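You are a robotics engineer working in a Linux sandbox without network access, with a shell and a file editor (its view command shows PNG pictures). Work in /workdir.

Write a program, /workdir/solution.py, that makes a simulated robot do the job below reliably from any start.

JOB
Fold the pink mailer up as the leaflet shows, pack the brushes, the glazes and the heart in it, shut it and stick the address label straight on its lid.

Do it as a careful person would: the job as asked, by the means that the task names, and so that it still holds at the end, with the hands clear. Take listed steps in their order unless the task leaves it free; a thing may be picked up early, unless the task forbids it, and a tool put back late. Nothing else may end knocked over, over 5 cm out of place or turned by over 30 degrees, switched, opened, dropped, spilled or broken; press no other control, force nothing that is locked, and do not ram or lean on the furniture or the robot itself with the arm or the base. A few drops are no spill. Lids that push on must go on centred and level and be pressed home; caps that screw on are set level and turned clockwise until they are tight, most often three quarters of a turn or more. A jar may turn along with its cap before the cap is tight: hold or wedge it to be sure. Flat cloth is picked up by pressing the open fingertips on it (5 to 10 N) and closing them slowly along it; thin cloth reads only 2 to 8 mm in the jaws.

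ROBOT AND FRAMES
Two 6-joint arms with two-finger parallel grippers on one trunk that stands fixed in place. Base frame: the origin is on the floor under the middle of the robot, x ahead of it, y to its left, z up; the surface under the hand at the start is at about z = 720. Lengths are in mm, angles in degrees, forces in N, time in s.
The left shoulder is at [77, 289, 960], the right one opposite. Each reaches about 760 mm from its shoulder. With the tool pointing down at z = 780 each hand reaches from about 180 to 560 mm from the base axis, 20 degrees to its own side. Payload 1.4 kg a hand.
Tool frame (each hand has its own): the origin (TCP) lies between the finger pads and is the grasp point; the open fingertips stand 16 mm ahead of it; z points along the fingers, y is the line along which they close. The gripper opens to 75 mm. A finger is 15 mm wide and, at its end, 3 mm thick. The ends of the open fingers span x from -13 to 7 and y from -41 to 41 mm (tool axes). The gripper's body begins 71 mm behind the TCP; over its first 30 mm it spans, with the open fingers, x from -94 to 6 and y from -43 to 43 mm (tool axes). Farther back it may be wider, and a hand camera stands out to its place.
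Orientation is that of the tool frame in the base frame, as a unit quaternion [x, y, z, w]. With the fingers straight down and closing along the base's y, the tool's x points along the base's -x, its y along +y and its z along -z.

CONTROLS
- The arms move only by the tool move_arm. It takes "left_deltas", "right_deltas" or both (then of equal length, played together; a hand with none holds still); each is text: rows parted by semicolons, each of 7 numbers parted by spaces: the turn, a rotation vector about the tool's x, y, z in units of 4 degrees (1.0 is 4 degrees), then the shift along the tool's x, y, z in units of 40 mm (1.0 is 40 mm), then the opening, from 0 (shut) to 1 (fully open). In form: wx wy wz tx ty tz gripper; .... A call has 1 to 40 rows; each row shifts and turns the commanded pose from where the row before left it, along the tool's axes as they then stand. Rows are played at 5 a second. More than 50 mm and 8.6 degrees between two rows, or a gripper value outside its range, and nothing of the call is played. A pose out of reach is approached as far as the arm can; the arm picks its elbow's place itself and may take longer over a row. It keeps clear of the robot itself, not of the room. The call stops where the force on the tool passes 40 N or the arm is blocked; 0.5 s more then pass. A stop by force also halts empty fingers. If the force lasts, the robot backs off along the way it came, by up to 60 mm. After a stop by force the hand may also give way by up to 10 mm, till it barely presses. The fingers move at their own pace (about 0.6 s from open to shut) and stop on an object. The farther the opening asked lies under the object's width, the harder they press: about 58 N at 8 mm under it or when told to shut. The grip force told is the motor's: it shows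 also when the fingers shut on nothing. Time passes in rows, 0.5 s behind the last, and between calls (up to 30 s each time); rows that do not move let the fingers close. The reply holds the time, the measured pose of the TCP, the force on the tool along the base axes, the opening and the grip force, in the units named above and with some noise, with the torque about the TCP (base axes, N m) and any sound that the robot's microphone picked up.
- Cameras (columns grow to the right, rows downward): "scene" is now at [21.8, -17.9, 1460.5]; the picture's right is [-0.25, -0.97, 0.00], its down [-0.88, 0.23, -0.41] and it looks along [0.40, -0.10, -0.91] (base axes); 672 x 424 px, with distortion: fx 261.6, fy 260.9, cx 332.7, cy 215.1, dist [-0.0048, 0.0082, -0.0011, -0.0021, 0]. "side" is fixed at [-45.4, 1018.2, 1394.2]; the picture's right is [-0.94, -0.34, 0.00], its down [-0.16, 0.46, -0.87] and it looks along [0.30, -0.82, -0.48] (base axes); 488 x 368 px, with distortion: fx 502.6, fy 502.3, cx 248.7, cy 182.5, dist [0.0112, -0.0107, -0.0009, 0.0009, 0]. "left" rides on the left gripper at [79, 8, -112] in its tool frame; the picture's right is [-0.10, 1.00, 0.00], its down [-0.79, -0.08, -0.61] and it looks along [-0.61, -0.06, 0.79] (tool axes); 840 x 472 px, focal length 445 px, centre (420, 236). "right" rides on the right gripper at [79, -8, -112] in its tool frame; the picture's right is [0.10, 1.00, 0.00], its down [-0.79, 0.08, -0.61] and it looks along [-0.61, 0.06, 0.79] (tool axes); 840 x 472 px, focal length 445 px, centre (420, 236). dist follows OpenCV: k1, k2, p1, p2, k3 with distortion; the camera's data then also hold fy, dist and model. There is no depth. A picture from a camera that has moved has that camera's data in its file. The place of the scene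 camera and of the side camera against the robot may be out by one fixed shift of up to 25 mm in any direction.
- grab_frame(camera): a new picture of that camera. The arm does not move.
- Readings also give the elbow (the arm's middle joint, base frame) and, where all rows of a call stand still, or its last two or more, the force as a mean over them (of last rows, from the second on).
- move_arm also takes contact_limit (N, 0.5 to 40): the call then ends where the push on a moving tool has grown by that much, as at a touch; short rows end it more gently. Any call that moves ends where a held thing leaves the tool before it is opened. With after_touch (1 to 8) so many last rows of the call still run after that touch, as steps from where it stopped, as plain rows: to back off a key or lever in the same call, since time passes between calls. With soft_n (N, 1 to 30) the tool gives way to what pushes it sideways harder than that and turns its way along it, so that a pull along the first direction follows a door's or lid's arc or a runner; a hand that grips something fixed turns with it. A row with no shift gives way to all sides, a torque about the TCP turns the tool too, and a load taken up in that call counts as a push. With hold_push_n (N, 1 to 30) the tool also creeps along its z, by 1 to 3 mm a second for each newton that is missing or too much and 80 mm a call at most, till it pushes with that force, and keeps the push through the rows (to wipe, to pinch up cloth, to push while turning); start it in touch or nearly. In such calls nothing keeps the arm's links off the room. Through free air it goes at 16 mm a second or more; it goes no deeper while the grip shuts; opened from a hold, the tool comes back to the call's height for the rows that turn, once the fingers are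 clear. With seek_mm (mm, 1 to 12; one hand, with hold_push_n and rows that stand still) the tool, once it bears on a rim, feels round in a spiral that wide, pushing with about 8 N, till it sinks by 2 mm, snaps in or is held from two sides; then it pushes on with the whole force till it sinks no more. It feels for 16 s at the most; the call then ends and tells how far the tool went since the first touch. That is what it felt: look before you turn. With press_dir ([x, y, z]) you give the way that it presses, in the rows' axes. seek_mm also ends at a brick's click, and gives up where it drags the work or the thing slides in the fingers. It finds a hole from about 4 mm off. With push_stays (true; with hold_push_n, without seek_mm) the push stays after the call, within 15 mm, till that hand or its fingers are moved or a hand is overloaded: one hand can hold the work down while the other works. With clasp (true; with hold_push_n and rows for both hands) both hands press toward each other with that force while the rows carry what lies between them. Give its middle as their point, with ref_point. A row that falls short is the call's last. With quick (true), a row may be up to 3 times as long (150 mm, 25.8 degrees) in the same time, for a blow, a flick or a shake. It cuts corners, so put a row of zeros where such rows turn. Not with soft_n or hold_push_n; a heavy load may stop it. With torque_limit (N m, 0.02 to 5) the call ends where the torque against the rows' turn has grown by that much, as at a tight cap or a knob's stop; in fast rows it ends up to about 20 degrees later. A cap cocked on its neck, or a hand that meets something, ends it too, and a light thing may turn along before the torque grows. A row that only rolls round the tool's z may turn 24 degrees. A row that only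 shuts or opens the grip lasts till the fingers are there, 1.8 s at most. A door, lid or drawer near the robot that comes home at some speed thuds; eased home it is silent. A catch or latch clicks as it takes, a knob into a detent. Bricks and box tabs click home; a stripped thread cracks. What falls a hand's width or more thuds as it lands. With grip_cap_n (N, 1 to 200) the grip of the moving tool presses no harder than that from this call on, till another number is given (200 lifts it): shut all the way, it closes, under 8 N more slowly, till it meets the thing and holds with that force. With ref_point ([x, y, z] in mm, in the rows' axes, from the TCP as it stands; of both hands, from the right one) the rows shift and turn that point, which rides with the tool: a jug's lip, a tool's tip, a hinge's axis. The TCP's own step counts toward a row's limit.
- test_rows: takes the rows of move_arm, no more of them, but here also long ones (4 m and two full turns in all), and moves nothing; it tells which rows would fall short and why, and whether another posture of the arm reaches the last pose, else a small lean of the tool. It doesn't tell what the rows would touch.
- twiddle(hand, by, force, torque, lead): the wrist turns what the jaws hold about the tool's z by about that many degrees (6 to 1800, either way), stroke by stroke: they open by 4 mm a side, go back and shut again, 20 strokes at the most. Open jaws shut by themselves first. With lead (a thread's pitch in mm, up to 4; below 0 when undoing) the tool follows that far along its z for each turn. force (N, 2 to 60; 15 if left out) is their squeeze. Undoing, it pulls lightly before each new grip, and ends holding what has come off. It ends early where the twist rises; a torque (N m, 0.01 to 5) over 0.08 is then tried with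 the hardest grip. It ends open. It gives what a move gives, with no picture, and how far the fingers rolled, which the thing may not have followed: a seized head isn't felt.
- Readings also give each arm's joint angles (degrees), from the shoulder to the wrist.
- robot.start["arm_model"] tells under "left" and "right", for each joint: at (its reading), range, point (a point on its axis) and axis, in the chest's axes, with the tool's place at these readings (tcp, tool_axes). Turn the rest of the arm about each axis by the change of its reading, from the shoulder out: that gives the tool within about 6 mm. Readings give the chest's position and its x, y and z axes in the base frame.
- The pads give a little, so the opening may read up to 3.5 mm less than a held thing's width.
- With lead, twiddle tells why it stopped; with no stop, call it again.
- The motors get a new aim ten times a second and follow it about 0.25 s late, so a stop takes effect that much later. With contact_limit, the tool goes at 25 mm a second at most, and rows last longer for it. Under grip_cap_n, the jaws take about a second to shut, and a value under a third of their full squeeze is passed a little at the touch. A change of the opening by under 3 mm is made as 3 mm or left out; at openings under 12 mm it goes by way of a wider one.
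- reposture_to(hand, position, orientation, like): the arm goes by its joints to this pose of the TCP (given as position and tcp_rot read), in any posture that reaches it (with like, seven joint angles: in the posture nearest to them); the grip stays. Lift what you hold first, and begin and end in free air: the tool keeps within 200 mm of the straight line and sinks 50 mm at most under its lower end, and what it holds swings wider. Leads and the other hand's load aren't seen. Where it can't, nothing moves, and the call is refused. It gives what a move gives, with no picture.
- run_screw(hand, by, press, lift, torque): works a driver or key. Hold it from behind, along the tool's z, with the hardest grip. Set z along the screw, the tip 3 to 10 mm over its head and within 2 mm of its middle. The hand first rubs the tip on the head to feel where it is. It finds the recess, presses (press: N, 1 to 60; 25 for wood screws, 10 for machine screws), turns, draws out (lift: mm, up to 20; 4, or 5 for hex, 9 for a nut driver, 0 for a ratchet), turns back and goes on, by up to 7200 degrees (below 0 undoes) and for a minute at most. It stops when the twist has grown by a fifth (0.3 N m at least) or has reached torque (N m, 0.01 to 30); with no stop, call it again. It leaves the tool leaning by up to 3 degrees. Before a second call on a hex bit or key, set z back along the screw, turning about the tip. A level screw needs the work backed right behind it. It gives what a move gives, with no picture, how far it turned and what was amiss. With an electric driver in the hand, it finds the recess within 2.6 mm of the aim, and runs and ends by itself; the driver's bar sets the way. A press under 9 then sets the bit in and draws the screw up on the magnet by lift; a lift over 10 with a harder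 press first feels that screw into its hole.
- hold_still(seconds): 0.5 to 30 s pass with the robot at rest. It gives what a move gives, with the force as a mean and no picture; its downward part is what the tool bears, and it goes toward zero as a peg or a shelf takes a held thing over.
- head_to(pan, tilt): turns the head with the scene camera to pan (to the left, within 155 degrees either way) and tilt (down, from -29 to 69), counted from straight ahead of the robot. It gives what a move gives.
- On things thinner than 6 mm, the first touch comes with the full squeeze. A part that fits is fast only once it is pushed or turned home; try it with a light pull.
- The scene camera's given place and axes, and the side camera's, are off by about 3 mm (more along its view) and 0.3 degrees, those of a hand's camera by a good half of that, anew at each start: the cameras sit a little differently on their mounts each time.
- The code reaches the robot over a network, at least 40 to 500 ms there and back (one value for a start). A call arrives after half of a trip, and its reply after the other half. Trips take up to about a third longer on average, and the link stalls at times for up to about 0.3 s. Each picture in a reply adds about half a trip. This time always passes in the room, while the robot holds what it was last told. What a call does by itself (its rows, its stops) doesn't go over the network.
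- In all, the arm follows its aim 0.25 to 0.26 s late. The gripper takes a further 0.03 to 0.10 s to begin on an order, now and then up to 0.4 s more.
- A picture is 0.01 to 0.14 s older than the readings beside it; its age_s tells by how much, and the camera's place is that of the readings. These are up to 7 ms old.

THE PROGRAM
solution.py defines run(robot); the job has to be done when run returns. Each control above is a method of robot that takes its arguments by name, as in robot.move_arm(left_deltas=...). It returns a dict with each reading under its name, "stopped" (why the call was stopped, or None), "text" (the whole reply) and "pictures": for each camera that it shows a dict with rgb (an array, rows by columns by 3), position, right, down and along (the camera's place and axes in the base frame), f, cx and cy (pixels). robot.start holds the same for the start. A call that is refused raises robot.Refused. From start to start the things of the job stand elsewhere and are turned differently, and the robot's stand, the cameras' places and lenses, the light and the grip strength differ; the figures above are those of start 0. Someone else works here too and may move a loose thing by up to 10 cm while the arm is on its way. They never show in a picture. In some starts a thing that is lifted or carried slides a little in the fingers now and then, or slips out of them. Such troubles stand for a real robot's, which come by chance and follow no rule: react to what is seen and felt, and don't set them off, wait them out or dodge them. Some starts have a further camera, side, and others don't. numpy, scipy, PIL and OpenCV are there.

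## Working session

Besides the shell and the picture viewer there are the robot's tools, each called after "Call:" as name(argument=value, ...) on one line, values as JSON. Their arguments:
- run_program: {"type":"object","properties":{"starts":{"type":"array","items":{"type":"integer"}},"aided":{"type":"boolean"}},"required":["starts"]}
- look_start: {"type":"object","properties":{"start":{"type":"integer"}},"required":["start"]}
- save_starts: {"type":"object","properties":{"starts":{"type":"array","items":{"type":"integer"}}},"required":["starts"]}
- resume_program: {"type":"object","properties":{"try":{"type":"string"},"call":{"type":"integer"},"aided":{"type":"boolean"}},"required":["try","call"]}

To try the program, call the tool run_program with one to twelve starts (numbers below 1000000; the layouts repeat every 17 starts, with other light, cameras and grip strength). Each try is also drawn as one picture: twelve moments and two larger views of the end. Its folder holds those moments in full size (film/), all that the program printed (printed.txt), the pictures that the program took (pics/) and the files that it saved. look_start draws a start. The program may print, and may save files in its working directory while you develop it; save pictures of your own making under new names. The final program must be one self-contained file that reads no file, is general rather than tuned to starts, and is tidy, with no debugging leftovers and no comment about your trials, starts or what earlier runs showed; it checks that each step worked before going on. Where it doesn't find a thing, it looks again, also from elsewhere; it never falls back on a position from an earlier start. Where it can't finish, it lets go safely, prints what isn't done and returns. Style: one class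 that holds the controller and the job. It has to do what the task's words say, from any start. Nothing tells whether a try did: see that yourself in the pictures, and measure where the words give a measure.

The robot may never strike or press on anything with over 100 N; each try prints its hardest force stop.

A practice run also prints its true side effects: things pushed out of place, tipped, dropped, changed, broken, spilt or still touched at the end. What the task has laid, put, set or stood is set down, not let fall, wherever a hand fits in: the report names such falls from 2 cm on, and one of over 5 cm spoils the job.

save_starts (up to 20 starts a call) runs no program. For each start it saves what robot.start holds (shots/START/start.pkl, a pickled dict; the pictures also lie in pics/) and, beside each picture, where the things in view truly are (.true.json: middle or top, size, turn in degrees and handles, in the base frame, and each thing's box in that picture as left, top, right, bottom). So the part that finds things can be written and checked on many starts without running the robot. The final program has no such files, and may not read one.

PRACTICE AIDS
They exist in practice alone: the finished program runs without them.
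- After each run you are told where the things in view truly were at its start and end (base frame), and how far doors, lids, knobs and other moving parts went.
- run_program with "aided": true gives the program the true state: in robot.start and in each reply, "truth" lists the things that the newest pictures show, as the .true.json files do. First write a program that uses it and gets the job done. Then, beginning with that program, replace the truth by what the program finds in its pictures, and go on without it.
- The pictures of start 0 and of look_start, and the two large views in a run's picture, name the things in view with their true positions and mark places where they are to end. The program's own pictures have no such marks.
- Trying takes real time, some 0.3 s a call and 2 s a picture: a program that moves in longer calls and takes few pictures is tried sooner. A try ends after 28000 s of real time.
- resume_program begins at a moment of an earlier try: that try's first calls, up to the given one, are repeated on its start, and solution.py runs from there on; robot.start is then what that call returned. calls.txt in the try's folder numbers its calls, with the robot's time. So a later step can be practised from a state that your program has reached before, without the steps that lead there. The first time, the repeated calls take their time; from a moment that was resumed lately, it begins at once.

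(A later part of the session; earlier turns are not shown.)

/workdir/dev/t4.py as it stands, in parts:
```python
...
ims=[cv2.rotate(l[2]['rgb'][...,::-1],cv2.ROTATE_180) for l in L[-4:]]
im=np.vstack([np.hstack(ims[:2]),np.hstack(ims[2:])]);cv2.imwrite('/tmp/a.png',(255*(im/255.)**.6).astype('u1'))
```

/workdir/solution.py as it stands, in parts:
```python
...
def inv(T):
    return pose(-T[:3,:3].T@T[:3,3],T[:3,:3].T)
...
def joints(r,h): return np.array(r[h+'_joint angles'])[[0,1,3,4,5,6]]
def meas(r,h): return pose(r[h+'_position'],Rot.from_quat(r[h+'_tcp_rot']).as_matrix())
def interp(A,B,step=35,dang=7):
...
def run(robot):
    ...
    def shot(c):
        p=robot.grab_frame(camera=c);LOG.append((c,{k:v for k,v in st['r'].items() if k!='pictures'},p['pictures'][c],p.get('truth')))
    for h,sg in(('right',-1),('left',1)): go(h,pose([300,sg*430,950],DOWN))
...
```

```bash
cd /workdir
cd dev && cat > c0_head.py <<'EOF'
"""Fold a roll-end mailer, pack it, shut it and label it, with two soft arms and their cameras."""
from types import SimpleNamespace

import cv2
import numpy as np
from scipy.ndimage import map_coordinates
from scipy.spatial.transform import Rotation

HANDS = ('left', 'right')
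SIDE = {'left': -1, 'right': 1}     # sign of the mailer's X on each hand's side
TABLE = 720.0                       # height of the table top
CARD = 2.5                          # thickness of the card
TIP = 16.0                          # the fingertips stand this far ahead of the TCP
DOWN = np.diag([-1.0, 1.0, -1.0])   # tool pointing down, camera toward the robot


class Failed(Exception):
    """A step of the job could not be done."""


# ---------------------------------------------------------------- geometry

def unit(v):
    v = np.asarray(v, float)
    return v / np.linalg.norm(v)


def turn(vector):
    """Rotation matrix of a rotation vector in degrees."""
    return cv2.Rodrigues(np.radians(np.asarray(vector, float)))[0]


def rx(a):
    return turn([a, 0, 0])


def ry(a):
    return turn([0, a, 0])


def rz(a):
    return turn([0, 0, a])


def rotvec(R):
    return np.degrees(Rotation.from_matrix(R).as_rotvec())


def pose(p=(0, 0, 0), R=np.eye(3)):
    T = np.eye(4)
    T[:3, :3], T[:3, 3] = R, p
    return T


def inverse(T):
    return pose(-T[:3, :3].T @ T[:3, 3], T[:3, :3].T)


def about(point, R):
    """The motion that turns by R about a point."""
    return pose(point - R @ point, R)


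def apply(T, points):
    return np.asarray(points, float) @ T[:3, :3].T + T[:3, 3]


def nudge(v):
    return pose(v[:3], turn(v[3:6]))


def difference(A, B):
    """Shift and turn that lead from pose B to pose A, along the outer axes."""
    return np.r_[A[:3, 3] - B[:3, 3], rotvec(A[:3, :3] @ B[:3, :3].T)]


def between(A, B, step, swing):
    """Poses after A up to B, at most `step` mm and `swing` degrees apart."""
    d = difference(B, A)
    n = int(max(1, np.ceil(np.linalg.norm(d[:3]) / step), np.ceil(np.linalg.norm(d[3:]) / swing)))
    return [pose(A[:3, 3] + d[:3] * i / n, turn(d[3:] * i / n) @ A[:3, :3]) for i in range(1, n + 1)]


def wrap(angle, period=360.0):
    return (angle + period / 2) % period - period / 2


def project(cam, T, points):
    """Pixels and depths of points, seen by a camera at pose T."""
    c = (points - T[:3, 3]) @ T[:3, :3]
    depth = np.maximum(c[..., 2], 1.0)
    x, y = c[..., 0] / depth, c[..., 1] / depth
    if cam.dist is not None:
        k1, k2, p1, p2, k3 = cam.dist
        r2 = np.minimum(x * x + y * y, 4.0)
        k = 1 + r2 * (k1 + r2 * (k2 + r2 * k3))
        x, y = (x * k + 2 * p1 * x * y + p2 * (r2 + 2 * x * x),
                y * k + 2 * p2 * x * y + p1 * (r2 + 2 * y * y))
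    return np.stack([cam.fx * x + cam.cx, cam.fy * y + cam.cy], -1), c[..., 2]


def sample(image, uv, outside=np.nan):
    return map_coordinates(image, [uv[..., 1], uv[..., 0]], order=1, cval=outside)


# ---------------------------------------------------------------- the mailer
# Its frame: origin on the table under the middle of the floor, X to the right, Y toward the lid.

def make_panels():
    """Each panel: parent, a point on its crease, the crease's direction, outline in the flat blank."""
    def whole(half):
        return half + [(-x, y) for x, y in half[::-1]]

    panels = {
        'floor': (None, (0, 0), (1, 0), whole([(98.2, -59), (98.2, 59)])),
        'front': ('floor', (0, -59), (-1, 0),
                  whole([(4, -111.5), (9, -115.5), (11, -121.9), (95, -121.9), (95, -59)])),
        'back': ('floor', (0, 59), (1, 0), whole([(95, 59), (95, 122)])),
        'lid': ('back', (0, 122), (1, 0), whole([(87.7, 122), (87.7, 236.5)])),
        'flap': ('lid', (0, 236.5), (1, 0),
                 whole([(82.7, 236.5), (82.7, 273), (80, 283), (72, 291.3), (61, 294.2)])),
    }
    ear = [(95, 62), (146, 62), (150, 66), (150, 104), (124, 118.3), (95, 120)]
    for hand, s in SIDE.items():
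        for name, parent, x, outline in (
                ('front ear', 'front', 95, [(x, -y) for x, y in ear[::-1]]),
                ('back ear', 'back', 95, ear),
                ('outer', 'floor', 98.2, [(98.2, -60.5), (161.2, -60.5), (161.2, 60.5), (98.2, 60.5)]),
                ('top', hand + ' outer', 161.2,
                 [(161.2, -56.7), (168.2, -56.4), (168.2, 56.4), (161.2, 56.7)]),
                ('inner', hand + ' top', 168.2,
                 [(168.2, -56.4), (229.3, -53.5), (229.3, 53.5), (168.2, 56.4)]),
                ('wing', 'lid', 87.7, [(87.7, 124), (97, 126.3), (105, 130), (115, 138), (128.3, 152.7),
                                       (141.1, 174.5), (141.1, 212), (87.7, 230.5)])):
            panels[f'{hand} {name}'] = (parent, (s * x, 0), (0, -s), [(s * u, v) for u, v in outline][::s])
    return panels


def rim_points(outline, spacing=4.0):
    """Points along an anticlockwise outline, with their outward normals."""
    points, normals = [], []
    corners = np.array(outline, float)
    for a, b in zip(corners, np.roll(corners, -1, 0)):
        length = np.linalg.norm(b - a)
        d = (b - a) / length
        for t in np.linspace(2, length - 2, int(length / spacing)):
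            points.append([*(a + d * t), CARD / 2])
            normals.append([d[1], -d[0], 0])
    return np.array(points), np.array(normals)


PANELS = make_panels()
CREASES = [name for name in PANELS if name != 'floor']
RIMS = {name: rim_points(panel[3]) for name, panel in PANELS.items()}


def panel_poses(angles):
    """For each panel the motion that takes it from the flat blank to its place at these crease angles."""
    poses = {'floor': np.eye(4)}
    for name in CREASES:
        parent, point, axis, _ = PANELS[name]
        R = turn(np.array([*axis, 0]) * angles.get(name, 0.0))
        poses[name] = poses[parent] @ about(np.array([*point, CARD / 2]), R)
    return poses


# ---------------------------------------------------------------- what is estimated
# One Gaussian estimate holds the mailer's place and creases and the errors of the cameras and arms.

BOX = slice(0, 3)
FOLDS = slice(3, 3 + len(CREASES))
ERRORS = {'scene': slice(FOLDS.stop, FOLDS.stop + 6),
          'left': slice(FOLDS.stop + 6, FOLDS.stop + 26),
          'right': slice(FOLDS.stop + 26, FOLDS.stop + 46)}
STATES = ERRORS['right'].stop
SCENE_SPREAD = [12, 12, 15, 0.3, 0.3, 0.3]
# An arm's errors: six joint offsets, shift and tilt of its base, the camera's mount, sag of the wrist.
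ARM_SPREAD = [0.7, 0.8, 0.6, 3, 2.5, 3, 9, 4, 2, 0.5, 0.6, 1.5, 1.5, 2.5, 0.2, 0.2, 0.2, 0.02, 0.2, 0.4]
SHOT_SPREAD = [0.4, 0.4, 0.4, 0.08, 0.08, 0.08]     # what differs from one picture to the next

EOF
cat > c1_arm.py <<'EOF'

class Packer:
    """The controller of the two arms, and the job."""

    def __init__(self, robot):
        self.robot = robot
        self.arms = {hand: self.read_model(robot.start, hand) for hand in HANDS}
        self.take(robot.start)
        for arm in self.arms.values():
            arm.command, arm.grip = arm.read, min(1.0, arm.opening / 75)
        self.x = np.zeros(STATES)
        spread = np.zeros(STATES)
        spread[ERRORS['scene']] = SCENE_SPREAD
        for hand in HANDS:
            spread[ERRORS[hand]] = ARM_SPREAD
        self.P = np.diag(np.maximum(spread, 0.01) ** 2)

    # ------------------------------------------------------------ kinematics

    @staticmethod
    def read_model(start, hand):
        model, used = start['arm_model'][hand], [0, 1, 3, 4, 5, 6]
        chest = np.array(start['chest position'])
        axes = np.array(model['axis'])[used]
        tool = Rotation.from_matrix(np.array(model['tool_axes']).T).as_matrix()
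        return SimpleNamespace(
            zero=np.array(model['at'])[used], limits=np.array(model['range'])[used],
            points=np.array(model['point'])[used] + chest, axes=axes / np.linalg.norm(axes, axis=1)[:, None],
            tool=pose(np.array(model['tcp']) + chest, tool), q=None, way=np.zeros(6))

    def take(self, reply):
        """Keeps the readings of a reply."""
        self.reply = reply
        for hand, arm in self.arms.items():
            q = np.array(reply[hand + '_joint angles'])[[0, 1, 3, 4, 5, 6]]
            if arm.q is not None:
                arm.way = np.where(np.abs(q - arm.q) > 0.25, np.sign(q - arm.q), arm.way)
            arm.q = q
            arm.read = pose(reply[hand + '_position'], Rotation.from_quat(reply[hand + '_tcp_rot']).as_matrix())
            arm.opening = reply[hand + '_opening']
            arm.force = np.array(reply[hand + '_contact_force'])

    def chain(self, hand, q):
        """The tool's pose and the joints' places and axes at joint angles q."""
        arm, T, points, axes = self.arms[hand], np.eye(4), [], []
        for point, axis, angle in zip(arm.points, arm.axes, q - arm.zero):
            points.append(apply(T, point))
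            axes.append(T[:3, :3] @ axis)
            T = T @ about(point, turn(axis * angle))
        return T @ arm.tool, np.array(points), np.array(axes)

    def jacobian(self, hand, q):
        T, points, axes = self.chain(hand, q)
        return T, np.vstack([np.radians(np.cross(axes, T[:3, 3] - points)).T, axes.T])

    def solve(self, hand, goal, q):
        """Joint angles for a pose, from a guess; and how many degrees are left to the nearest limit."""
        q, weight = np.array(q, float), np.array([1, 1, 1, 3, 3, 3.0])
        for _ in range(25):
            T, J = self.jacobian(hand, q)
            miss = difference(goal, T)
            if np.abs(miss).max() < 0.02:
                limits = self.arms[hand].limits
                return q, min(np.min(q - limits[:, 0]), np.min(limits[:, 1] - q), q[2] - 15)
            J = J * weight[:, None]
            step = np.linalg.solve(J.T @ J + 0.01 * np.eye(6), J.T @ (miss * weight))
            q += step * min(1.0, 25 / np.abs(step).max())
        return q, -99.0

    def load(self, hand, q):
        """Roughly the torques of the arm's own weight about its joints, in N m."""
        T, p, axes = self.chain(hand, q)
        torque = np.zeros(6)
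        for centre, mass, last in (((p[1] + p[2]) / 2, 1.4, 2), ((p[2] + p[3]) / 2, 1.0, 3),
                                   (p[4], 0.8, 4), (apply(T, [-44, 0, -100]), 0.7, 6)):
            moment = np.cross(centre - p[:last], [0, 0, -0.00981 * mass])
            torque[:last] += (moment * axes[:last]).sum(1)
        return torque - [0, 10, 5, 0.5, 0, 0]

    def offset(self, hand, q, errors=None, way=0.0, load=None):
        """The motion that leads from where the tool is read to where it truly is."""
        e = self.x[ERRORS[hand]] if errors is None else errors
        load = self.load(hand, q) if load is None else load
        sag = load * [0, 0.035 + e[17], 0, 0.7 + e[18], 0.4 + e[19], 0]
        play = way * np.array([0.11, 0.03, 0, 0.01, 0.05, 0.04])
        tilt = turn([e[9] - 0.35 * SIDE[hand], e[10] - 1.0, 0])
        base = pose(e[6:9]) @ about(self.arms[hand].points[0], tilt)
        return base @ self.chain(hand, q + e[:6] + sag - play)[0] @ inverse(self.chain(hand, q)[0])

    def tool(self, hand):
        """The best estimate of where the tool truly is."""
        arm = self.arms[hand]
        return self.offset(hand, arm.q, way=arm.way) @ arm.read

    def joints_for(self, hand, goal, q):
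        """Joint readings at which the tool truly is at the goal, and the margin to the limits."""
        for _ in range(3):
            last = q
            q, margin = self.solve(hand, inverse(self.offset(hand, q)) @ goal, q)
            if np.abs(q - last).max() < 1.5:
                break
        return q, margin

EOF
cat > c2_see.py <<'EOF'
    # ------------------------------------------------------------ pictures

    def shot(self, name):
        """A new picture, with its camera's data and the measures of colour that are used."""
        return self.develop(name, self.robot.grab_frame(camera=name)['pictures'][name])

    def develop(self, name, picture):
        R = Rotation.from_matrix(np.array([picture[k] for k in ('right', 'down', 'along')]).T).as_matrix()
        rgb = cv2.GaussianBlur(picture['rgb'].astype(np.float32), (0, 0), 0.8)
        light = rgb.mean(-1)
        cam = SimpleNamespace(
            name=name, told=pose(picture['position'], R), fx=picture['f'], fy=picture.get('fy', picture['f']),
            cx=picture['cx'], cy=picture['cy'], dist=picture.get('dist'), raw=picture['rgb'], rgb=rgb,
            light=light, pink=(rgb[..., 0] + rgb[..., 2] - 2 * rgb[..., 1]) / (light + 8))
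        if name in HANDS:
            arm = self.arms[name]
            cam.q, cam.way, cam.load = arm.q, arm.way, self.load(name, arm.q)
        cam.hidden = self.robot_mask(cam)
        return cam

    def camera(self, cam, x=None):
        """The true pose of a picture's camera."""
        e = (self.x if x is None else x)[ERRORS[cam.name]]
        if cam.name == 'scene':
            return pose(cam.told[:3, 3] + e[:3], turn(e[3:]) @ cam.told[:3, :3])
        return self.offset(cam.name, cam.q, e, cam.way, cam.load) @ cam.told @ nudge(e[11:17])

    def robot_mask(self, cam):
        """Where the robot may hide things in a picture."""
        T, mask = self.camera(cam), np.zeros(cam.light.shape, np.uint8)
        for hand, arm in self.arms.items():
            if hand != cam.name:
                p = self.chain(hand, arm.q)[1]
                for a, b in ((p[0], p[2]), (p[2], p[3]), (p[3], p[5])):
                    for centre in np.linspace(a, b, 12):
                        uv, depth = project(cam, T, centre)
                        if depth > 60 and np.abs(uv).max() < 3000:
                            cv2.circle(mask, (int(uv[0]), int(uv[1])), int(cam.fx * 62 / depth), 1, -1)
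        return mask.astype(np.float32)

    # ------------------------------------------------------------ following the mailer

    def box(self, x=None):
        x = self.x if x is None else x
        return pose([x[0], x[1], TABLE], rz(x[2]))

    def angles(self, x=None):
        return dict(zip(CREASES, (self.x if x is None else x)[FOLDS]))

    def assume(self, index, value, spread):
        """Replaces one entry of the estimate."""
        self.x[index] = value
        self.P[index, :] = self.P[:, index] = 0
        self.P[index, index] = spread ** 2

    def expect(self, angles, spread):
        for name, angle in angles.items():
            self.assume(FOLDS.start + CREASES.index(name), angle, spread)

    def loosen(self, shift, swing):
        """Allows for the mailer having slid."""
        self.P[BOX, BOX] += np.diag([shift, shift, swing]) ** 2.0

    def silhouette(self, cam, T, poses):
        """The mailer as a camera at T, in the mailer's frame, would see it."""
        mask = np.zeros(cam.light.shape, np.uint8)
        for name, panel in PANELS.items():
            for z in (0.0, CARD):
                uv, depth = project(cam, T, apply(poses[name], [(*p, z) for p in panel[3]]))
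                if depth.min() > 10:
                    cv2.fillPoly(mask, [np.round(uv * 8).astype(np.int32)], 1, shift=3)
        return mask.astype(np.float32)

    def outline(self, cam, T, poses):
        """Points of the mailer's outline in a picture: panel, place in the blank, pixel and normal."""
        mask, found = self.silhouette(cam, T, poses), []
        for k, name in enumerate(PANELS):
            points, normals = RIMS[name]
            eye = apply(inverse(poses[name]), T[:3, 3])
            points = points + [0, 0, CARD / 2 * np.sign(eye[2] - CARD / 2)]
            uv, depth = project(cam, T, apply(poses[name], points))
            along = project(cam, T, apply(poses[name], points + np.cross(normals, [0, 0, 1])))[0] - uv
            out = project(cam, T, apply(poses[name], points + normals))[0] - uv
            n = np.c_[along[:, 1], -along[:, 0]] / (np.linalg.norm(along, axis=1)[:, None] + 1e-9)
            n *= np.sign((n * out).sum(1))[:, None]
            gap = (2 + 3.5 * cam.fx / np.maximum(depth, 30))[:, None]
            keep = ((depth > 30) & (sample(mask, uv + n * gap, 1) < 0.1) & (sample(mask, uv + n * 2 * gap, 1) < 0.1)
                    & (sample(mask, uv - n * 3, 0) > 0.9) & (sample(cam.hidden, uv, 1) < 0.1))
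            found.append((np.full(keep.sum(), k), points[keep], uv[keep], n[keep]))
        return [np.concatenate(part) for part in zip(*found)]

    @staticmethod
    def pink_edges(cam, uv, n, reach):
        """Along each normal the nearest step from pink to something that is neither pink nor the robot."""
        widest = np.ceil(reach.max())
        t = np.arange(-widest - 3, widest + 3.1, 0.5)
        line = uv[:, None] + n[:, None] * t[None, :, None]
        pink, light = sample(cam.pink, line), sample(cam.light, line)
        inner, outer, t = pink[:, :-12], pink[:, 12:], t[6:-6]
        step = (pink * light)[:, 4:-8] - (pink * light)[:, 8:-4]
        good = ((inner > 0.15) & (inner - outer > 0.2) & (outer < 0.12) & (light[:, 12:] > 0.55 * light[:, :-12])
                & (np.abs(t) <= reach[:, None]))
        score = np.where(good, step * (1 - 0.4 * np.abs(t) / reach[:, None]), 0)
        best = np.nan_to_num(score).argmax(1)
        return score[np.arange(len(best)), best] > 4, uv + n * t[best][:, None]

    def track(self, cams, rounds=9):
        """Fits the estimate to the mailer's outline in pictures. Returns how many points agree."""
        size = STATES + 6 * len(cams)
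        start = np.r_[self.x, np.zeros(size - STATES)]
        prior = np.diag(np.r_[np.zeros(STATES), np.tile(SHOT_SPREAD, len(cams))] ** 2)
        prior[:STATES, :STATES] = self.P
        x, P, known, agree = start.copy(), prior, np.linalg.inv(prior), 0
        for turn_no in range(rounds):
            H, g, agree = known.copy(), known @ (start - x), 0
            for k, cam in enumerate(cams):
                own = slice(STATES + 6 * k, STATES + 6 * k + 6)
                panel, points, uv, n, J = self.outline_slopes(cam, x, own)
                if len(uv) == 0:
                    continue
                doubt = np.sqrt(np.einsum('ij,jk,ik->i', J, prior, J))
                reach = np.clip(2.5 * doubt * 0.62 ** turn_no, 3, 70)
                found, seen = self.pink_edges(cam, uv, n, reach)
                miss = ((seen - uv) * n).sum(1)
                weight = found / (1 + (miss / (0.35 * reach)) ** 2) / np.maximum(1.5, 0.3 * reach) ** 2
                H += J.T @ (J * weight[:, None])
                g += J.T @ (weight * miss)
                agree += int((found & (np.abs(miss) < 1.5)).sum())
            P = np.linalg.inv(H)
            x += P @ g
        self.x, self.P = x[:STATES], P[:STATES, :STATES]
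        return agree

    def outline_slopes(self, cam, x, own):
        """The outline at an estimate, and how far it moves along its normals with each entry."""
        def view(x):
            return inverse(self.box(x)) @ self.camera(cam, x) @ nudge(x[own])

        T, poses = view(x), panel_poses(self.angles(x))
        panel, points, uv, n = self.outline(cam, T, poses)
        frames = np.array(list(poses.values()))[panel]
        places = np.einsum('nij,nj->ni', frames[:, :3, :3], points) + frames[:, :3, 3]
        J = np.zeros((len(uv), len(x)))
        for i in np.r_[BOX, ERRORS[cam.name], own]:
            other = x.copy()
            other[i] += 0.01
            J[:, i] = ((project(cam, view(other), places)[0] - uv) * n).sum(1) / 0.01
        for k, name in enumerate(PANELS):
            while PANELS[name][0] and (panel == k).any():
                parent, point, axis, _ = PANELS[name]
                axis, arm = poses[parent][:3, :3] @ [*axis, 0], places[panel == k] - apply(poses[parent], [*point, 1])
                moved = project(cam, T, places[panel == k] + np.radians(0.1) * np.cross(axis, arm))[0]
                J[panel == k, FOLDS.start + CREASES.index(name)] = ((moved - uv[panel == k]) * n[panel == k]).sum(1) * 10
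                name = parent
        return panel, points, uv, n, J

    def top_view(self, cam, image, frame, half, scale, height=0.0):
        """A picture redrawn as seen from above, on a plane of a frame; `scale` is mm a pixel."""
        X, Y = np.meshgrid(np.arange(-half[0], half[0] + 0.1, scale), np.arange(-half[1], half[1] + 0.1, scale))
        uv, depth = project(cam, self.camera(cam), apply(frame, np.stack([X, Y, np.full_like(X, height)], -1)))
        uv[depth < 20] = -99
        uv = np.clip(uv, -99, 9999).astype(np.float32)
        return cv2.remap(image, uv[..., 0], uv[..., 1], cv2.INTER_LINEAR)

    def search_blank(self, cam):
        """The place and turn of the flat blank, sought over the whole table."""
        frame, half, scale = pose([400, 0, TABLE]), (620, 780), 5.0
        vote = np.where(cam.pink > 0.17, 1.0, np.where(cam.light > 75, -1.0, 0.0)) * (1 - cam.hidden)
        view = self.top_view(cam, vote.astype(np.float32), frame, half, scale)
        best = (-1.0, None)
        for yaw in range(0, 360, 3):
            shape = np.zeros((129, 129), np.uint8)
            for panel in PANELS.values():
                corners = np.array(panel[3]) @ rz(yaw)[:2, :2].T / scale + 64
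                cv2.fillPoly(shape, [np.round(corners * 8).astype(np.int32)], 1, shift=3)
            shape = 2.0 * shape - cv2.dilate(shape, np.ones((9, 9)))
            _, score, _, (u, v) = cv2.minMaxLoc(cv2.matchTemplate(view, shape.astype(np.float32), cv2.TM_CCORR))
            if score / np.abs(shape).sum() > best[0]:
                best = (score / np.abs(shape).sum(),
                        [400 - half[0] + (u + 64) * scale, -half[1] + (v + 64) * scale, wrap(yaw)])
        return best

EOF
cat > t8.py <<'EOF'
exec(open('c0_head.py').read()+open('c1_arm.py').read()+open('c2_see.py').read())
import pickle,time,json
np.set_printoptions(precision=1,suppress=True,linewidth=170)
for s in(8,2):
    am,L=pickle.load(open(f'../runs/004_start{s}/log.pkl','rb'))
    st=dict(L[0][1]);st['arm_model']=am
    j=Packer(SimpleNamespace(start=st))
    cam=j.develop('scene',L[0][2]);t=time.time()
    sc,b=j.search_blank(cam);print(sc,b,time.time()-t)
    for i in range(3): j.assume(i,b[i],[30,30,4][i])
    print(j.track([cam]),j.x[:3],j.x[ERRORS['scene']],time.time()-t)
    for c,r,p,tr in L[1:9]+L[23:31]:
        j.take(r);cam=j.develop(c,p);A=inverse(j.box())@j.tool(c);t=time.time()
        n=j.track([cam]);print(c,n,difference(inverse(j.box())@j.tool(c),A),round(time.time()-t,2))
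    print(j.x[:3],j.x[ERRORS['left']],j.x[ERRORS['right']])
for s in range(17):
    st=pickle.load(open(f'../shots/{s}/start.pkl','rb'));j=Packer(SimpleNamespace(start=st));cam=j.develop('scene',st['pictures']['scene'])
    sc,b=j.search_blank(cam)
    for i in range(3): j.assume(i,b[i],[30,30,4][i])
    n=j.track([cam]);m=json.load(open(f'../shots/{s}/pics/000_scene.true.json'))['things'][0]
    print(s,round(sc,2),n,j.x[:3]-[*m['centre'][:2],m['yaw']],j.x[ERRORS['scene']])
EOF
python3 t8.py
```

```text
0.9394151538198444 [385.0, 5.0, -75.0] 0.15552568435668945
382 [375.9   7.6 -75.8] [  1.4  -0.4 -16.    0.    0.    0. ] 0.30216383934020996
right 140 [-13.4  -2.4   2.4   1.6   1.6  -1.4] 0.16
right 164 [-2.4 -1.3 -2.8  0.2  0.3  0.1] 0.17
right 124 [ 0.4 -0.4 -0.1 -0.  -0.1 -0. ] 0.16
right 217 [-0.1  0.1  0.6 -0.   0.  -0. ] 0.17
right 211 [-0.6  0.3 -0.7  0.   0.   0. ] 0.16
right 162 [ 0.2 -0.2 -0.1 -0.  -0.  -0. ] 0.15
right 182 [-0.1  0.1  0.   0.   0.  -0. ] 0.17
right 137 [-0.1  0.   0.2  0.   0.   0. ] 0.16
left 202 [-0.4  8.9 -5.  -1.3 -0.6 -1.6] 0.19
left 268 [ 0.4  0.9 -0.5 -0.  -0.1  0.1] 0.19
left 245 [-0.2 -0.4  0.3 -0.2 -0.  -0.1] 0.18
left 186 [-1.4  0.2  0.2 -0.   0.1  0. ] 0.17
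left 137 [-0.1  0.1  0.3 -0.2 -0.1  0. ] 0.16
left 207 [ 0.3  0.2  0.3 -0.  -0.   0. ] 0.17
left 184 [-0.   0.2  0.   0.  -0.   0. ] 0.16
left 148 [-0.   0.1 -0.   0.   0.   0. ] 0.16
[377.9  -0.5 -75.7] [-0.2  0.2  0.3  1.3 -1.7 -1.8  9.7  2.2 -1.1  0.2  0.2  0.  -0.8  1.9 -0.1  0.1  0.1  0.   0.1  0.2] [  0.2   0.7  -0.1  -2.9   0.4   1.7 -10.9  -1.3   0.5   0.2  -0.   -1.2  -1.   -2.    0.2  -0.    0.1   0.   -0.2   0.2]
0.9008500267574471 [335.0, -25.0, -78.0] 0.13654184341430664
376 [331.5 -21.2 -79.4] [ 0.6 -0.6 -6.1 -0.  -0.1  0. ] 0.2698233127593994
right 160 [-12.6   6.2  -2.4   3.4   1.1   1. ] 0.16
right 213 [ 1.1 -0.1 -0.5  0.1 -0.   0. ] 0.18
right 167 [-0.6  0.7 -0.2  0.   0.1  0. ] 0.17
right 182 [-0.3  0.4  0.7  0.1  0.1 -0. ] 0.17
right 134 [-0.5 -0.1 -1.   0.  -0.   0. ] 0.15
right 162 [-0.3  0.5  0.7  0.1  0.  -0. ] 0.16
right 205 [ 0.3  0.2  0.1 -0.   0.   0. ] 0.17
right 157 [ 0.2  0.1 -0.4  0.  -0.  -0. ] 0.16
left 147 [ -1.7   6.6 -13.   -2.5  -1.8   3.2] 0.18
left 133 [ 1.1  2.7 -1.4  0.2 -0.1 -0.4] 0.15
left 162 [-0.1  0.6 -0.  -0.2  0.   0.1] 0.17
left 163 [ 0.3  0.1 -0.2 -0.  -0.  -0. ] 0.16
left 190 [-0.3 -0.2  0.4  0.   0.1  0. ] 0.18
left 116 [-0.5  0.2  0.1  0.   0.   0. ] 0.17
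left 139 [ 0.   0.2 -0.3  0.   0.   0. ] 0.16
left 187 [-0.2 -0.1  0.1  0.   0.  -0. ] 0.15
[331.5 -24.4 -79.5] [-1.   1.   0.1 -0.2 -3.3  2.8  8.3  0.9 -2.6  0.2 -0.4 -0.8 -0.3 -0.8 -0.1  0.   0.   0.  -0.2  0.3] [ 0.3  0.4  0.1 -4.4  1.1 -0.6 -8.3 -0.6  0.4  0.2  0.2  0.6 -0.3 -1.4  0.   0.  -0.   0.  -0.2  0.4]
0 0.76 257 [2.  5.5 0.2] [ 0.5  0.1 -4.7 -0.  -0.1 -0. ]
1 0.78 260 [0.3 5.3 0.1] [ 1.2 -0.5 -8.7 -0.   0.1 -0. ]
2 0.8 315 [ 8.3  1.4 -0.4] [-0.   0.1 -6.   0.  -0.   0. ]
3 0.79 286 [4.9 5.5 0.3] [  0.8  -0.2 -13.3   0.1   0.   -0. ]
4 0.55 185 [-6.2  4.8 -0.6] [ 0.2  0.3 -8.9  0.  -0.  -0. ]
5 0.62 243 [ 1.   5.6 -0. ] [  1.4  -0.6 -16.3   0.    0.1   0. ]
6 0.84 308 [-1.9 -2.1 -0.3] [ 0.5 -0.3 -2.7 -0.1 -0.  -0. ]
7 0.63 211 [ -0.4 -11.1  -0.2] [  0.9  -0.3 -16.8   0.    0.    0. ]
8 0.94 382 [0.9 8.4 0.2] [  1.5  -0.4 -16.3  -0.    0.    0. ]
9 0.93 383 [-6.5  1.9 -0.3] [  1.2  -0.3 -18.1  -0.   -0.1  -0. ]
10 0.89 353 [2.5 5.5 0.1] [  0.6  -1.2 -11.    0.1  -0.1   0. ]
11 0.64 265 [ 0.4 11.3 -0.3] [  0.6   0.4 -15.1   0.   -0.    0. ]
12 0.63 233 [ -2.  -11.1  -0.3] [  0.8  -0.5 -13.6  -0.1   0.    0. ]
13 0.89 356 [ 1.5 -7.2  0.2] [  2.   -0.5 -19.1   0.    0.1  -0. ]
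14 0.8 271 [7.3 5.9 0.5] [  1.4  -0.9 -17.   -0.    0.    0. ]
15 0.92 370 [ 4.   5.9 -0.2] [  1.3   0.5 -15.5   0.    0.   -0. ]
16 0.8 314 [-0.3 -2.6 -0.2] [  1.6  -0.1 -14.4  -0.   -0.   -0. ]
```

```bash
cd /workdir/dev && cat > t9.py <<'EOF'
exec(open('c0_head.py').read()+open('c1_arm.py').read()+open('c2_see.py').read())
import pickle,time,json
np.set_printoptions(precision=1,suppress=True,linewidth=170)
am,L=pickle.load(open(f'../runs/004_start28/log.pkl','rb'))
st=dict(L[0][1]);st['arm_model']=am
j=Packer(SimpleNamespace(start=st))
cam=j.develop('scene',L[0][2]);sc,b=j.search_blank(cam)
for i in range(3): j.assume(i,b[i],[30,30,4][i])
j.track([cam]);scene=cam
for c,r,p,tr in L[1:-4]:
    j.take(r);j.track([j.develop(c,p)])
def grid(im,half,s,cx=0,cy=0):
    im=np.ascontiguousarray((255*(im/255.)**.55).astype('u1')[...,::-1])
    for v in range(-200,201,20):
        cv2.line(im,(int((v-cx+half[0])/s),0),(int((v-cx+half[0])/s),999),(0,200,0) if v else (0,0,255),1);cv2.putText(im,str(v),(int((v-cx+half[0])/s),12),0,.4,(255,0,0))
        cv2.line(im,(0,int((v-cy+half[1])/s)),(999,int((v-cy+half[1])/s)),(0,200,0) if v else (0,0,255),1);cv2.putText(im,str(v),(0,int((v-cy+half[1])/s)),0,.4,(255,0,0))
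    return im
ims=[]
c,r,p,tr=L[-4];j.take(r);cam=j.develop(c,p);print(r['left_opening'])
ims.append(grid(j.top_view(cam,cam.raw,j.tool('left')@pose([0,-39,-60],np.array([[1,0,0],[0,0,-1],[0,1,0]])),(110,100),.3),(110,100),.3,0,-60))
c,r,p,tr=L[-2];j.take(r);cam=j.develop(c,p);print(r['left_opening'])
ims.append(grid(j.top_view(cam,cam.raw,j.tool('left')@pose([0,0,-60],np.array([[1,0,0],[0,0,-1],[0,1,0]])),(110,100),.3),(110,100),.3,0,-60))
cv2.imwrite('/tmp/a.png',np.hstack(ims))
# own fingers: triangulate mirror points
c,r,p,tr=L[5];j.take(r);cam=j.develop(c,p);X=inverse(j.tool(c))@j.camera(cam);print(X)
im=(255*(cam.raw[...,::-1]/255.)**.55).astype('u1').copy()
for sg in(1,-1):
  for pt in [(0,37.5,16),(0,40.5,16),(7,37.5,6),(5,37.5,-71),(5,43,-71),(5,62,-71),(0,37.5,0)]:
    uv=project(cam,X,np.array(pt)*[1,sg,1])[0];cv2.circle(im,tuple(uv.round().astype(int).tolist()),2,(0,0,255),-1)
cv2.imwrite('/tmp/b.png',cv2.resize(im,None,fx=1.8,fy=1.8))
EOF
python3 t9.py
```

```text
75.0
0.0
[[   0.1   -0.8   -0.6   76.8]
 [   1.     0.1    0.1   -6.4]
 [  -0.    -0.6    0.8 -111.4]
 [   0.     0.     0.     1. ]]
```

View /tmp/a.png

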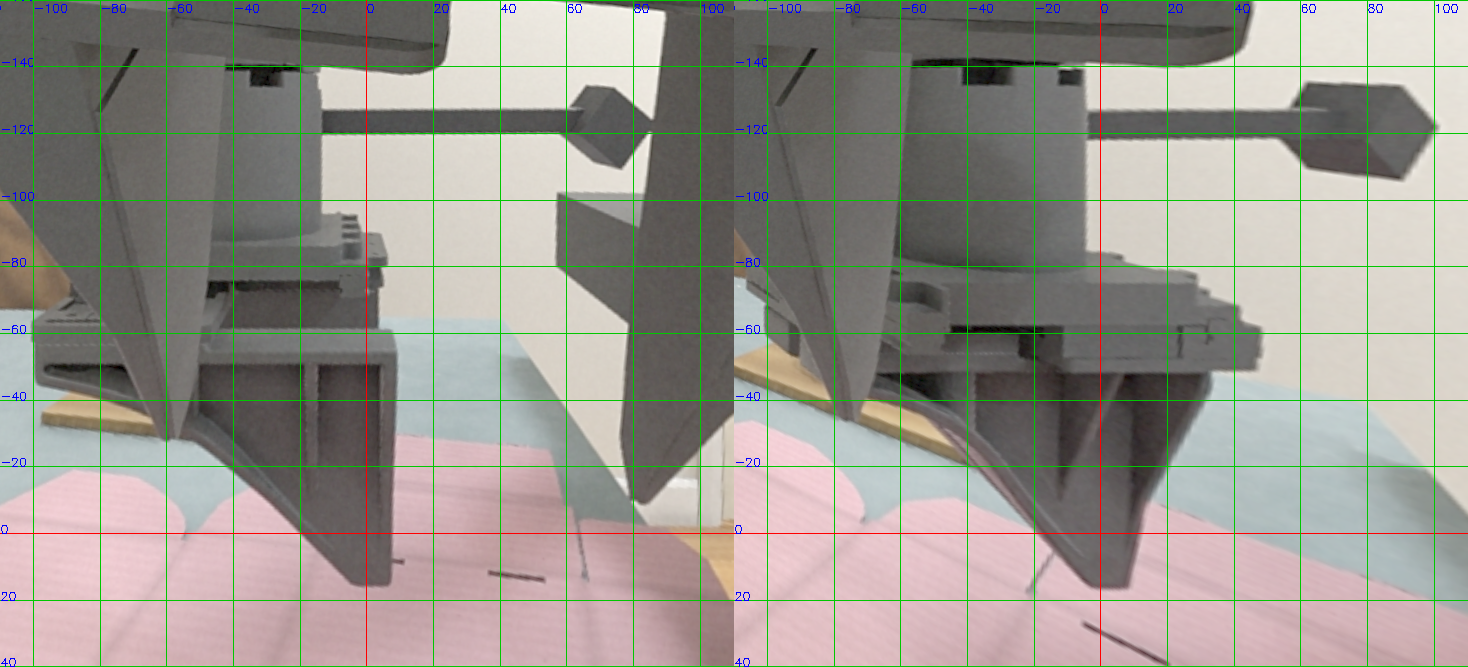

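View /tmp/b.png

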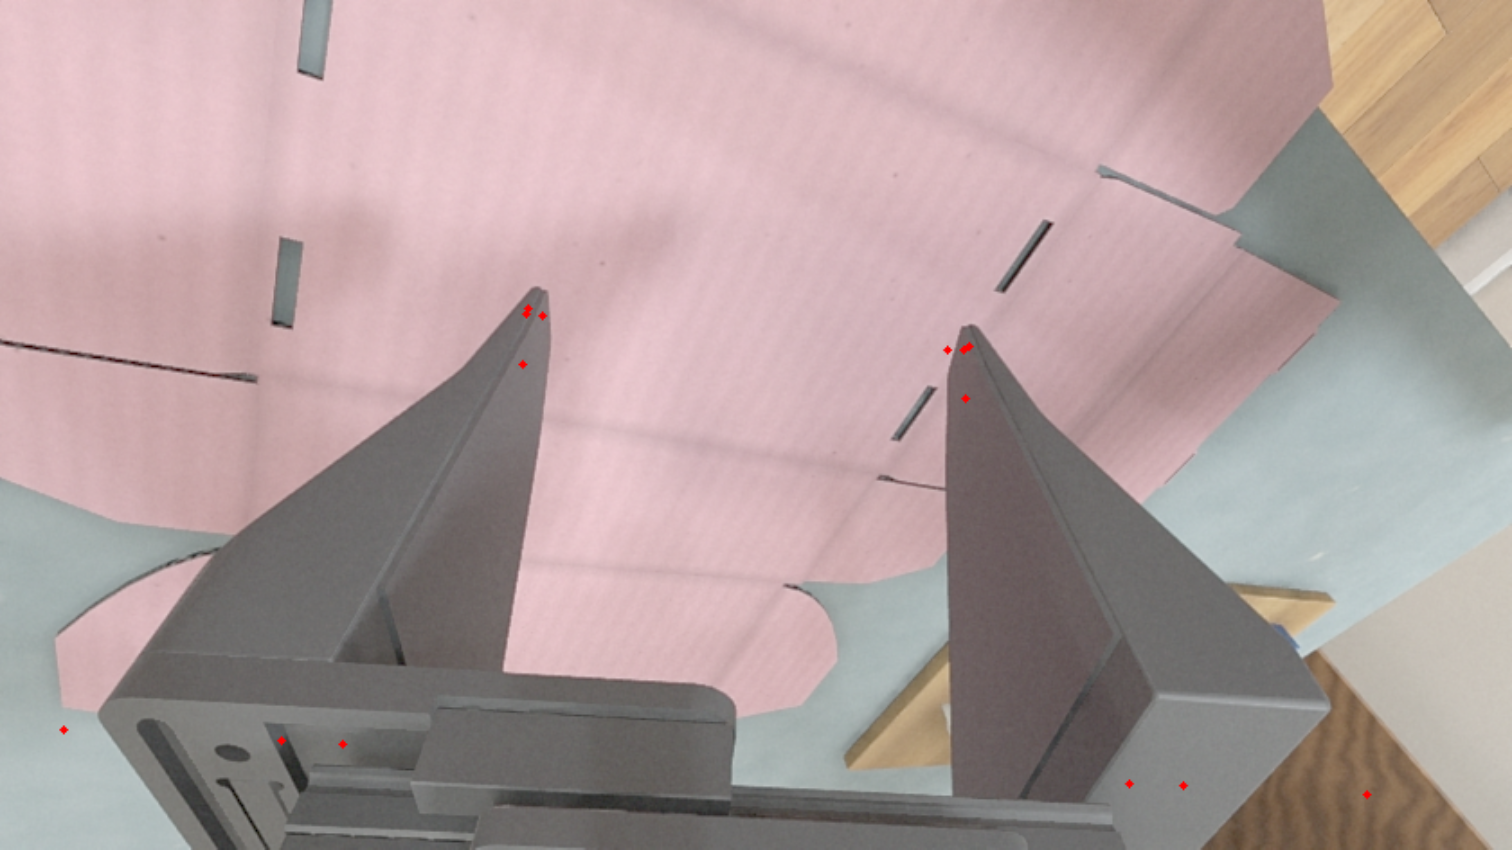

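```bash
cd /workdir
cd dev && cat > c3_move.py <<'EOF'
    # ------------------------------------------------------------ motion

    def grasp_pose(self, point, heading, lean, roll=0.0, at=(1.5, 0, TIP), frame=None):
        """The tool pose that has its point `at` on a point of the mailer's frame.

        The fingers lean by `lean` from straight down toward `heading` (0: +X, 90: +Y);
        with no roll the camera is on the side they come from.
        """
        T = pose(point, rz(heading) @ ry(-lean) @ DOWN @ rz(roll)) @ pose(-np.array(at, float))
        return (self.box() if frame is None else frame) @ T

    def rows(self, hand, goals, grips):
        """Rows that lead the tool through these true poses."""
        arm, text = self.arms[hand], []
        for goal, grip in zip(goals, grips):
            q, margin = self.joints_for(hand, goal, arm.aim)
            if margin < 0:
                raise Failed(f'the {hand} arm cannot reach {goal[:3, 3].round()}')
            arm.drag = np.clip(arm.drag + (q - arm.aim) * 4, -1, 1)
            arm.aim, arm.goal = q, goal
            command = self.chain(hand, q + arm.trim + arm.drag * self.friction(hand, q))[0]
            text.append(self.row(arm, command, grip))
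        return text

    @staticmethod
    def row(arm, command, grip):
        D = inverse(arm.command) @ command
        arm.command, arm.grip = command, grip
        return ' '.join(f'{v:.5f}' for v in (*rotvec(D[:3, :3]) / 4, *D[:3, 3] / 40, grip))

    def friction(self, hand, q):
        return np.array([0.2, 0.7, 0.6, 0.3, 0.3, 0.3])

    def play(self, paths, grips=None, step=25.0, swing=5.0, **options):
        """Leads hands through lists of true poses; both hands begin and end together."""
        goals = {}
        for hand, path in paths.items():
            goals[hand] = [self.arms[hand].goal]
            for T in path:
                goals[hand] += between(goals[hand][-1], T, step, swing)
        count = max(len(g) for g in goals.values()) - 1
        rows = {}
        for hand, g in goals.items():
            places = np.linspace(0, len(g) - 1, count + 1)[1:]
            spread = [blend(g[int(np.ceil(p)) - 1], g[int(np.ceil(p))], p + 1 - np.ceil(p)) for p in places]
            grip = (grips or {}).get(hand)
            rows[hand] = self.rows(hand, spread, np.full(count, self.arms[hand].grip if grip is None else grip))
        for k in range(0, count, 40):
            self.send({hand: r[k:k + 40] for hand, r in rows.items()}, **options)

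    def send(self, rows, **options):
        self.take(self.robot.move_arm(**{hand + '_deltas': '; '.join(r) for hand, r in rows.items()}, **options))

    def move(self, hand, *path, grip=None, **options):
        self.play({hand: path}, {hand: grip}, **options)

    def miss(self, hand):
        """How far the fingertips are from their goal, in the mailer's axes."""
        return self.box()[:3, :3].T @ (apply(self.tool(hand), [0, 0, TIP]) - apply(self.arms[hand].goal, [0, 0, TIP]))

    def settle(self, *hands, within=1.0, tries=3):
        """Takes out what friction and sag leave between the hands and their goals, in free air."""
        for _ in range(tries):
            rows = {}
            for hand in hands:
                arm = self.arms[hand]
                if np.linalg.norm(self.miss(hand)) > within:
                    arm.aim = self.joints_for(hand, arm.goal, arm.aim)[0]
                    short = arm.aim - arm.q
                    turned = (np.abs(short) > 0.12) & (short * arm.drag < 0)
                    arm.trim = np.clip(arm.trim + np.where(turned, 0, short), -2.5, 2.5)
                    arm.drag = np.where(turned, np.sign(short), arm.drag)
                    rows[hand] = self.rows(hand, [arm.goal], [arm.grip])
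            if not rows:
                return
            self.send(rows)

    def reachable(self, hand, path, margin=3.0):
        q, last = self.arms[hand].aim, self.arms[hand].goal
        for T in path:
            for goal in between(last, T, 60, 20):
                q, left = self.joints_for(hand, goal, q)
                if left < margin:
                    return False
            last = T
        return True

    def resync(self, hand):
        arm = self.arms[hand]
        arm.command, arm.goal, arm.aim = arm.read, self.tool(hand), arm.q.copy()
        arm.trim, arm.drag = np.zeros(6), np.zeros(6)

    def rest_pose(self, hand):
        return pose([300, -SIDE[hand] * 420, 950], DOWN)

    def rest(self, *hands):
        self.play({hand: [self.rest_pose(hand)] for hand in hands}, step=40, swing=7)

    def survey(self):
        """Finds the blank, and measures the errors of both arms against it."""
        self.rest(*HANDS)
        cam = self.shot('scene')
        score, place = self.search_blank(cam)
        for i, spread in enumerate((30, 30, 4)):
            self.assume(i, place[i], spread)
        self.track([cam])
        for hand in HANDS:
            centre = apply(self.box(), [0, 30, 0])
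            shoulder = self.arms[hand].points[0]
            heading = np.degrees(np.arctan2(*(centre - shoulder)[1::-1]))
            for swing, lean, roll, back in ((0, 15, 0, 150), (-25, 35, 50, 160), (25, 35, -50, 160), (0, 5, 0, 110)):
                for more in (0, 8, 16, 24):
                    T = self.grasp_pose(centre, heading + swing, lean + more, roll, (0, 0, back + 2 * more), np.eye(4))
                    if self.reachable(hand, [T]):
                        self.move(hand, T, grip=1, step=40, swing=7)
                        self.track([self.shot(hand)])
                        break
            self.rest(hand)

EOF
python3 - <<'EOF'
s=open('c0_head.py').read()
s=s.replace('''def between(A, B, step, swing):''','''def blend(A, B, share):
    d = difference(B, A) * share
    return pose(A[:3, 3] + d[:3], turn(d[3:]) @ A[:3, :3])


def between(A, B, step, swing):''').replace("return [pose(A[:3, 3] + d[:3] * i / n, turn(d[3:] * i / n) @ A[:3, :3]) for i in range(1, n + 1)]","return [blend(A, B, i / n) for i in range(1, n + 1)]")
open('c0_head.py','w').write(s)
s=open('c1_arm.py').read()
s=s.replace('''        for arm in self.arms.values():
            arm.command, arm.grip = arm.read, min(1.0, arm.opening / 75)
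''','').replace('''0.01) ** 2)
''','''0.01) ** 2)
        for hand, arm in self.arms.items():
            arm.grip = min(1.0, arm.opening / 75)
            self.resync(hand)
''',1)
open('c1_arm.py','w').write(s)
EOF
cat > harness.py <<'EOF'

import pickle, os, glob, json, time as _time
np.set_printoptions(precision=1, suppress=True, linewidth=190)
SHORT = {'front wall': 'F', 'back wall': 'B', 'lid': 'L', 'tuck flap': 'T', 'left front ear': 'lfe', 'left back ear': 'lbe', 'right front ear': 'rfe', 'right back ear': 'rbe',
         'left outer wall': 'lo', 'left wall top': 'lt', 'left inner wall': 'li', 'right outer wall': 'ro', 'right wall top': 'rt', 'right inner wall': 'ri', 'left lid wing': 'lw', 'right lid wing': 'rw'}
LONG = {'F': 'front', 'B': 'back', 'L': 'lid', 'T': 'flap', 'lfe': 'left front ear', 'lbe': 'left back ear', 'rfe': 'right front ear', 'rbe': 'right back ear', 'lo': 'left outer', 'lt': 'left top', 'li': 'left inner',
        'ro': 'right outer', 'rt': 'right top', 'ri': 'right inner', 'lw': 'left wing', 'rw': 'right wing'}
class Counter:
    def __init__(s, robot, n=0): s.r, s.n, s.start, s.Refused, s.truth, s.extra = robot, n, robot.start, robot.Refused, {}, []
    def __getattr__(s, k):
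        def f(**kw):
            r = getattr(s.r, k)(**kw); s.n += 1
            if r.get('truth'): s.truth = {t['name']: t for t in r['truth']}
            if k != 'grab_frame' and k != 'test_rows':
                ex = [l for l in r['text'].split('\n') if not l.startswith(('left_', 'right_', 'chest', 'head', 'time', 'left joints', 'right joints'))]
                if ex or r['stopped']: print('  !%d' % s.n, r['stopped'], ex)
            return r
        return f
class Dev(Packer):
    LOGQ = []
    def send(self, rows, **o):
        super().send(rows, **o)
        for h in rows:
            a = self.arms[h]; Dev.LOGQ.append((h, self.robot.n, a.aim, a.trim, a.drag, a.aim + a.trim + a.drag * self.friction(h, a.aim), a.q, self.load(h, a.q)))
    def truth(self):
        T = self.robot.truth; out = []
        for k, v in SHORT.items():
            t = T.get('pink mailer ' + k)
            if t and abs(t['now']) > 1.5: out.append('%s%d' % (v, t['now']))
        m = T.get('pink mailer')
        return (('box%s y%d t%d ' % ([int(v) for v in m['centre']], m['yaw'], m['tilt'])) if m else '') + ' '.join(out)
    def say(self, tag, *hands):
        s = '#%d %s ' % (self.robot.n, tag)
        for h in hands:
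            a = self.arms[h]; s += '%s miss%s F%s o%.0f ' % (h[0], self.miss(h), (self.box()[:3, :3].T @ a.force).round().astype(int), a.opening)
        print(s + '| ' + self.truth())
    def mark(self, name):
        d = {k: v for k, v in self.__dict__.items() if k not in ('robot', 'reply')}
        d['true0'] = getattr(self, 'true0', None)
        pickle.dump((self.robot.n, self.reply['time'], d), open('ck_%s.pkl' % name, 'wb')); print('MARK', name, 'call', self.robot.n)
    @classmethod
    def make(cls, robot, ck=None):
        if ck is None: return cls(Counter(robot))
        n, t, d = pickle.load(open(ck, 'rb')); j = cls.__new__(cls); j.__dict__.update(d); j.robot = Counter(robot, n); j.reply = robot.start
        return j
    def snap(self, *names):
        return [self.shot(n) for n in names]
    def done(self): pickle.dump(Dev.LOGQ, open('logq.pkl', 'wb'))
def run(robot):
    j = Dev.make(robot, CK)
    try: experiment(j)
    finally: j.done()
EOF
cat > mk.sh <<'EOF'
#!/bin/bash
cd /workdir/dev; cat c[0-9]_*.py harness.py $1 > ../solution.py; python3 -m py_compile ../solution.py
EOF
chmod +x mk.sh
cat > e1.py <<'EOF'
CK=None
def experiment(j):
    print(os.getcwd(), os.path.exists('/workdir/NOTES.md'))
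    j.survey(); j.snap('scene'); j.mark('cal'); print(j.x[:3]); j.say('cal')
    L=lambda z: j.grasp_pose([-50,0,z],10,30)
    j.move('left',L(60),grip=0); j.move('left',L(12)); j.settle('left'); j.say('above','left')
    for z in (6,2,-2,-8,-16): j.move('left',L(z),step=5); j.say('z%d'%z,'left')
    R=lambda y,z,lean=30: j.grasp_pose([55,y,z],90,lean,-90,at=(1.5,-37.5,16))
    print(R(0,0)[:3,:3], j.reachable('right',[R(-130,60),R(-130,0),R(-20,50)]))
    j.move('right',R(-130,60),grip=1); j.move('right',R(-130,10)); j.settle('right'); j.say('above','right'); j.snap('scene')
    for y,z in ((-130,4),(-130,0),(-130,-4),(-124,-4),(-119,-4),(-114,-3)): j.move('right',R(y,z),step=3); j.say('y%d z%d'%(y,z),'right')
    j.snap('right')
    for a in (5,10,15,25,40,60,90):
        j.move('right',R(-59-55*np.cos(np.radians(a)),55*np.sin(np.radians(a))),step=4); j.say('a%d'%a,'right')
        if a in (15,60): j.snap('right')
    j.snap('side','scene')
    j.move('right',R(-110,55),step=5); j.say('back','right')
    j.robot.hold_still(seconds=5); j.say('5s')
    j.snap('scene'); j.say('end')
EOF
./mk.sh e1.py; grep -c . ../solution.py; ls ../shots/8/pics
```

```text
559
000_left.json
000_left.png
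000_left.true.json
000_right.json
000_right.png
000_right.true.json
000_scene.json
000_scene.png
000_scene.true.json
000_side.json
000_side.png
000_side.true.json
```

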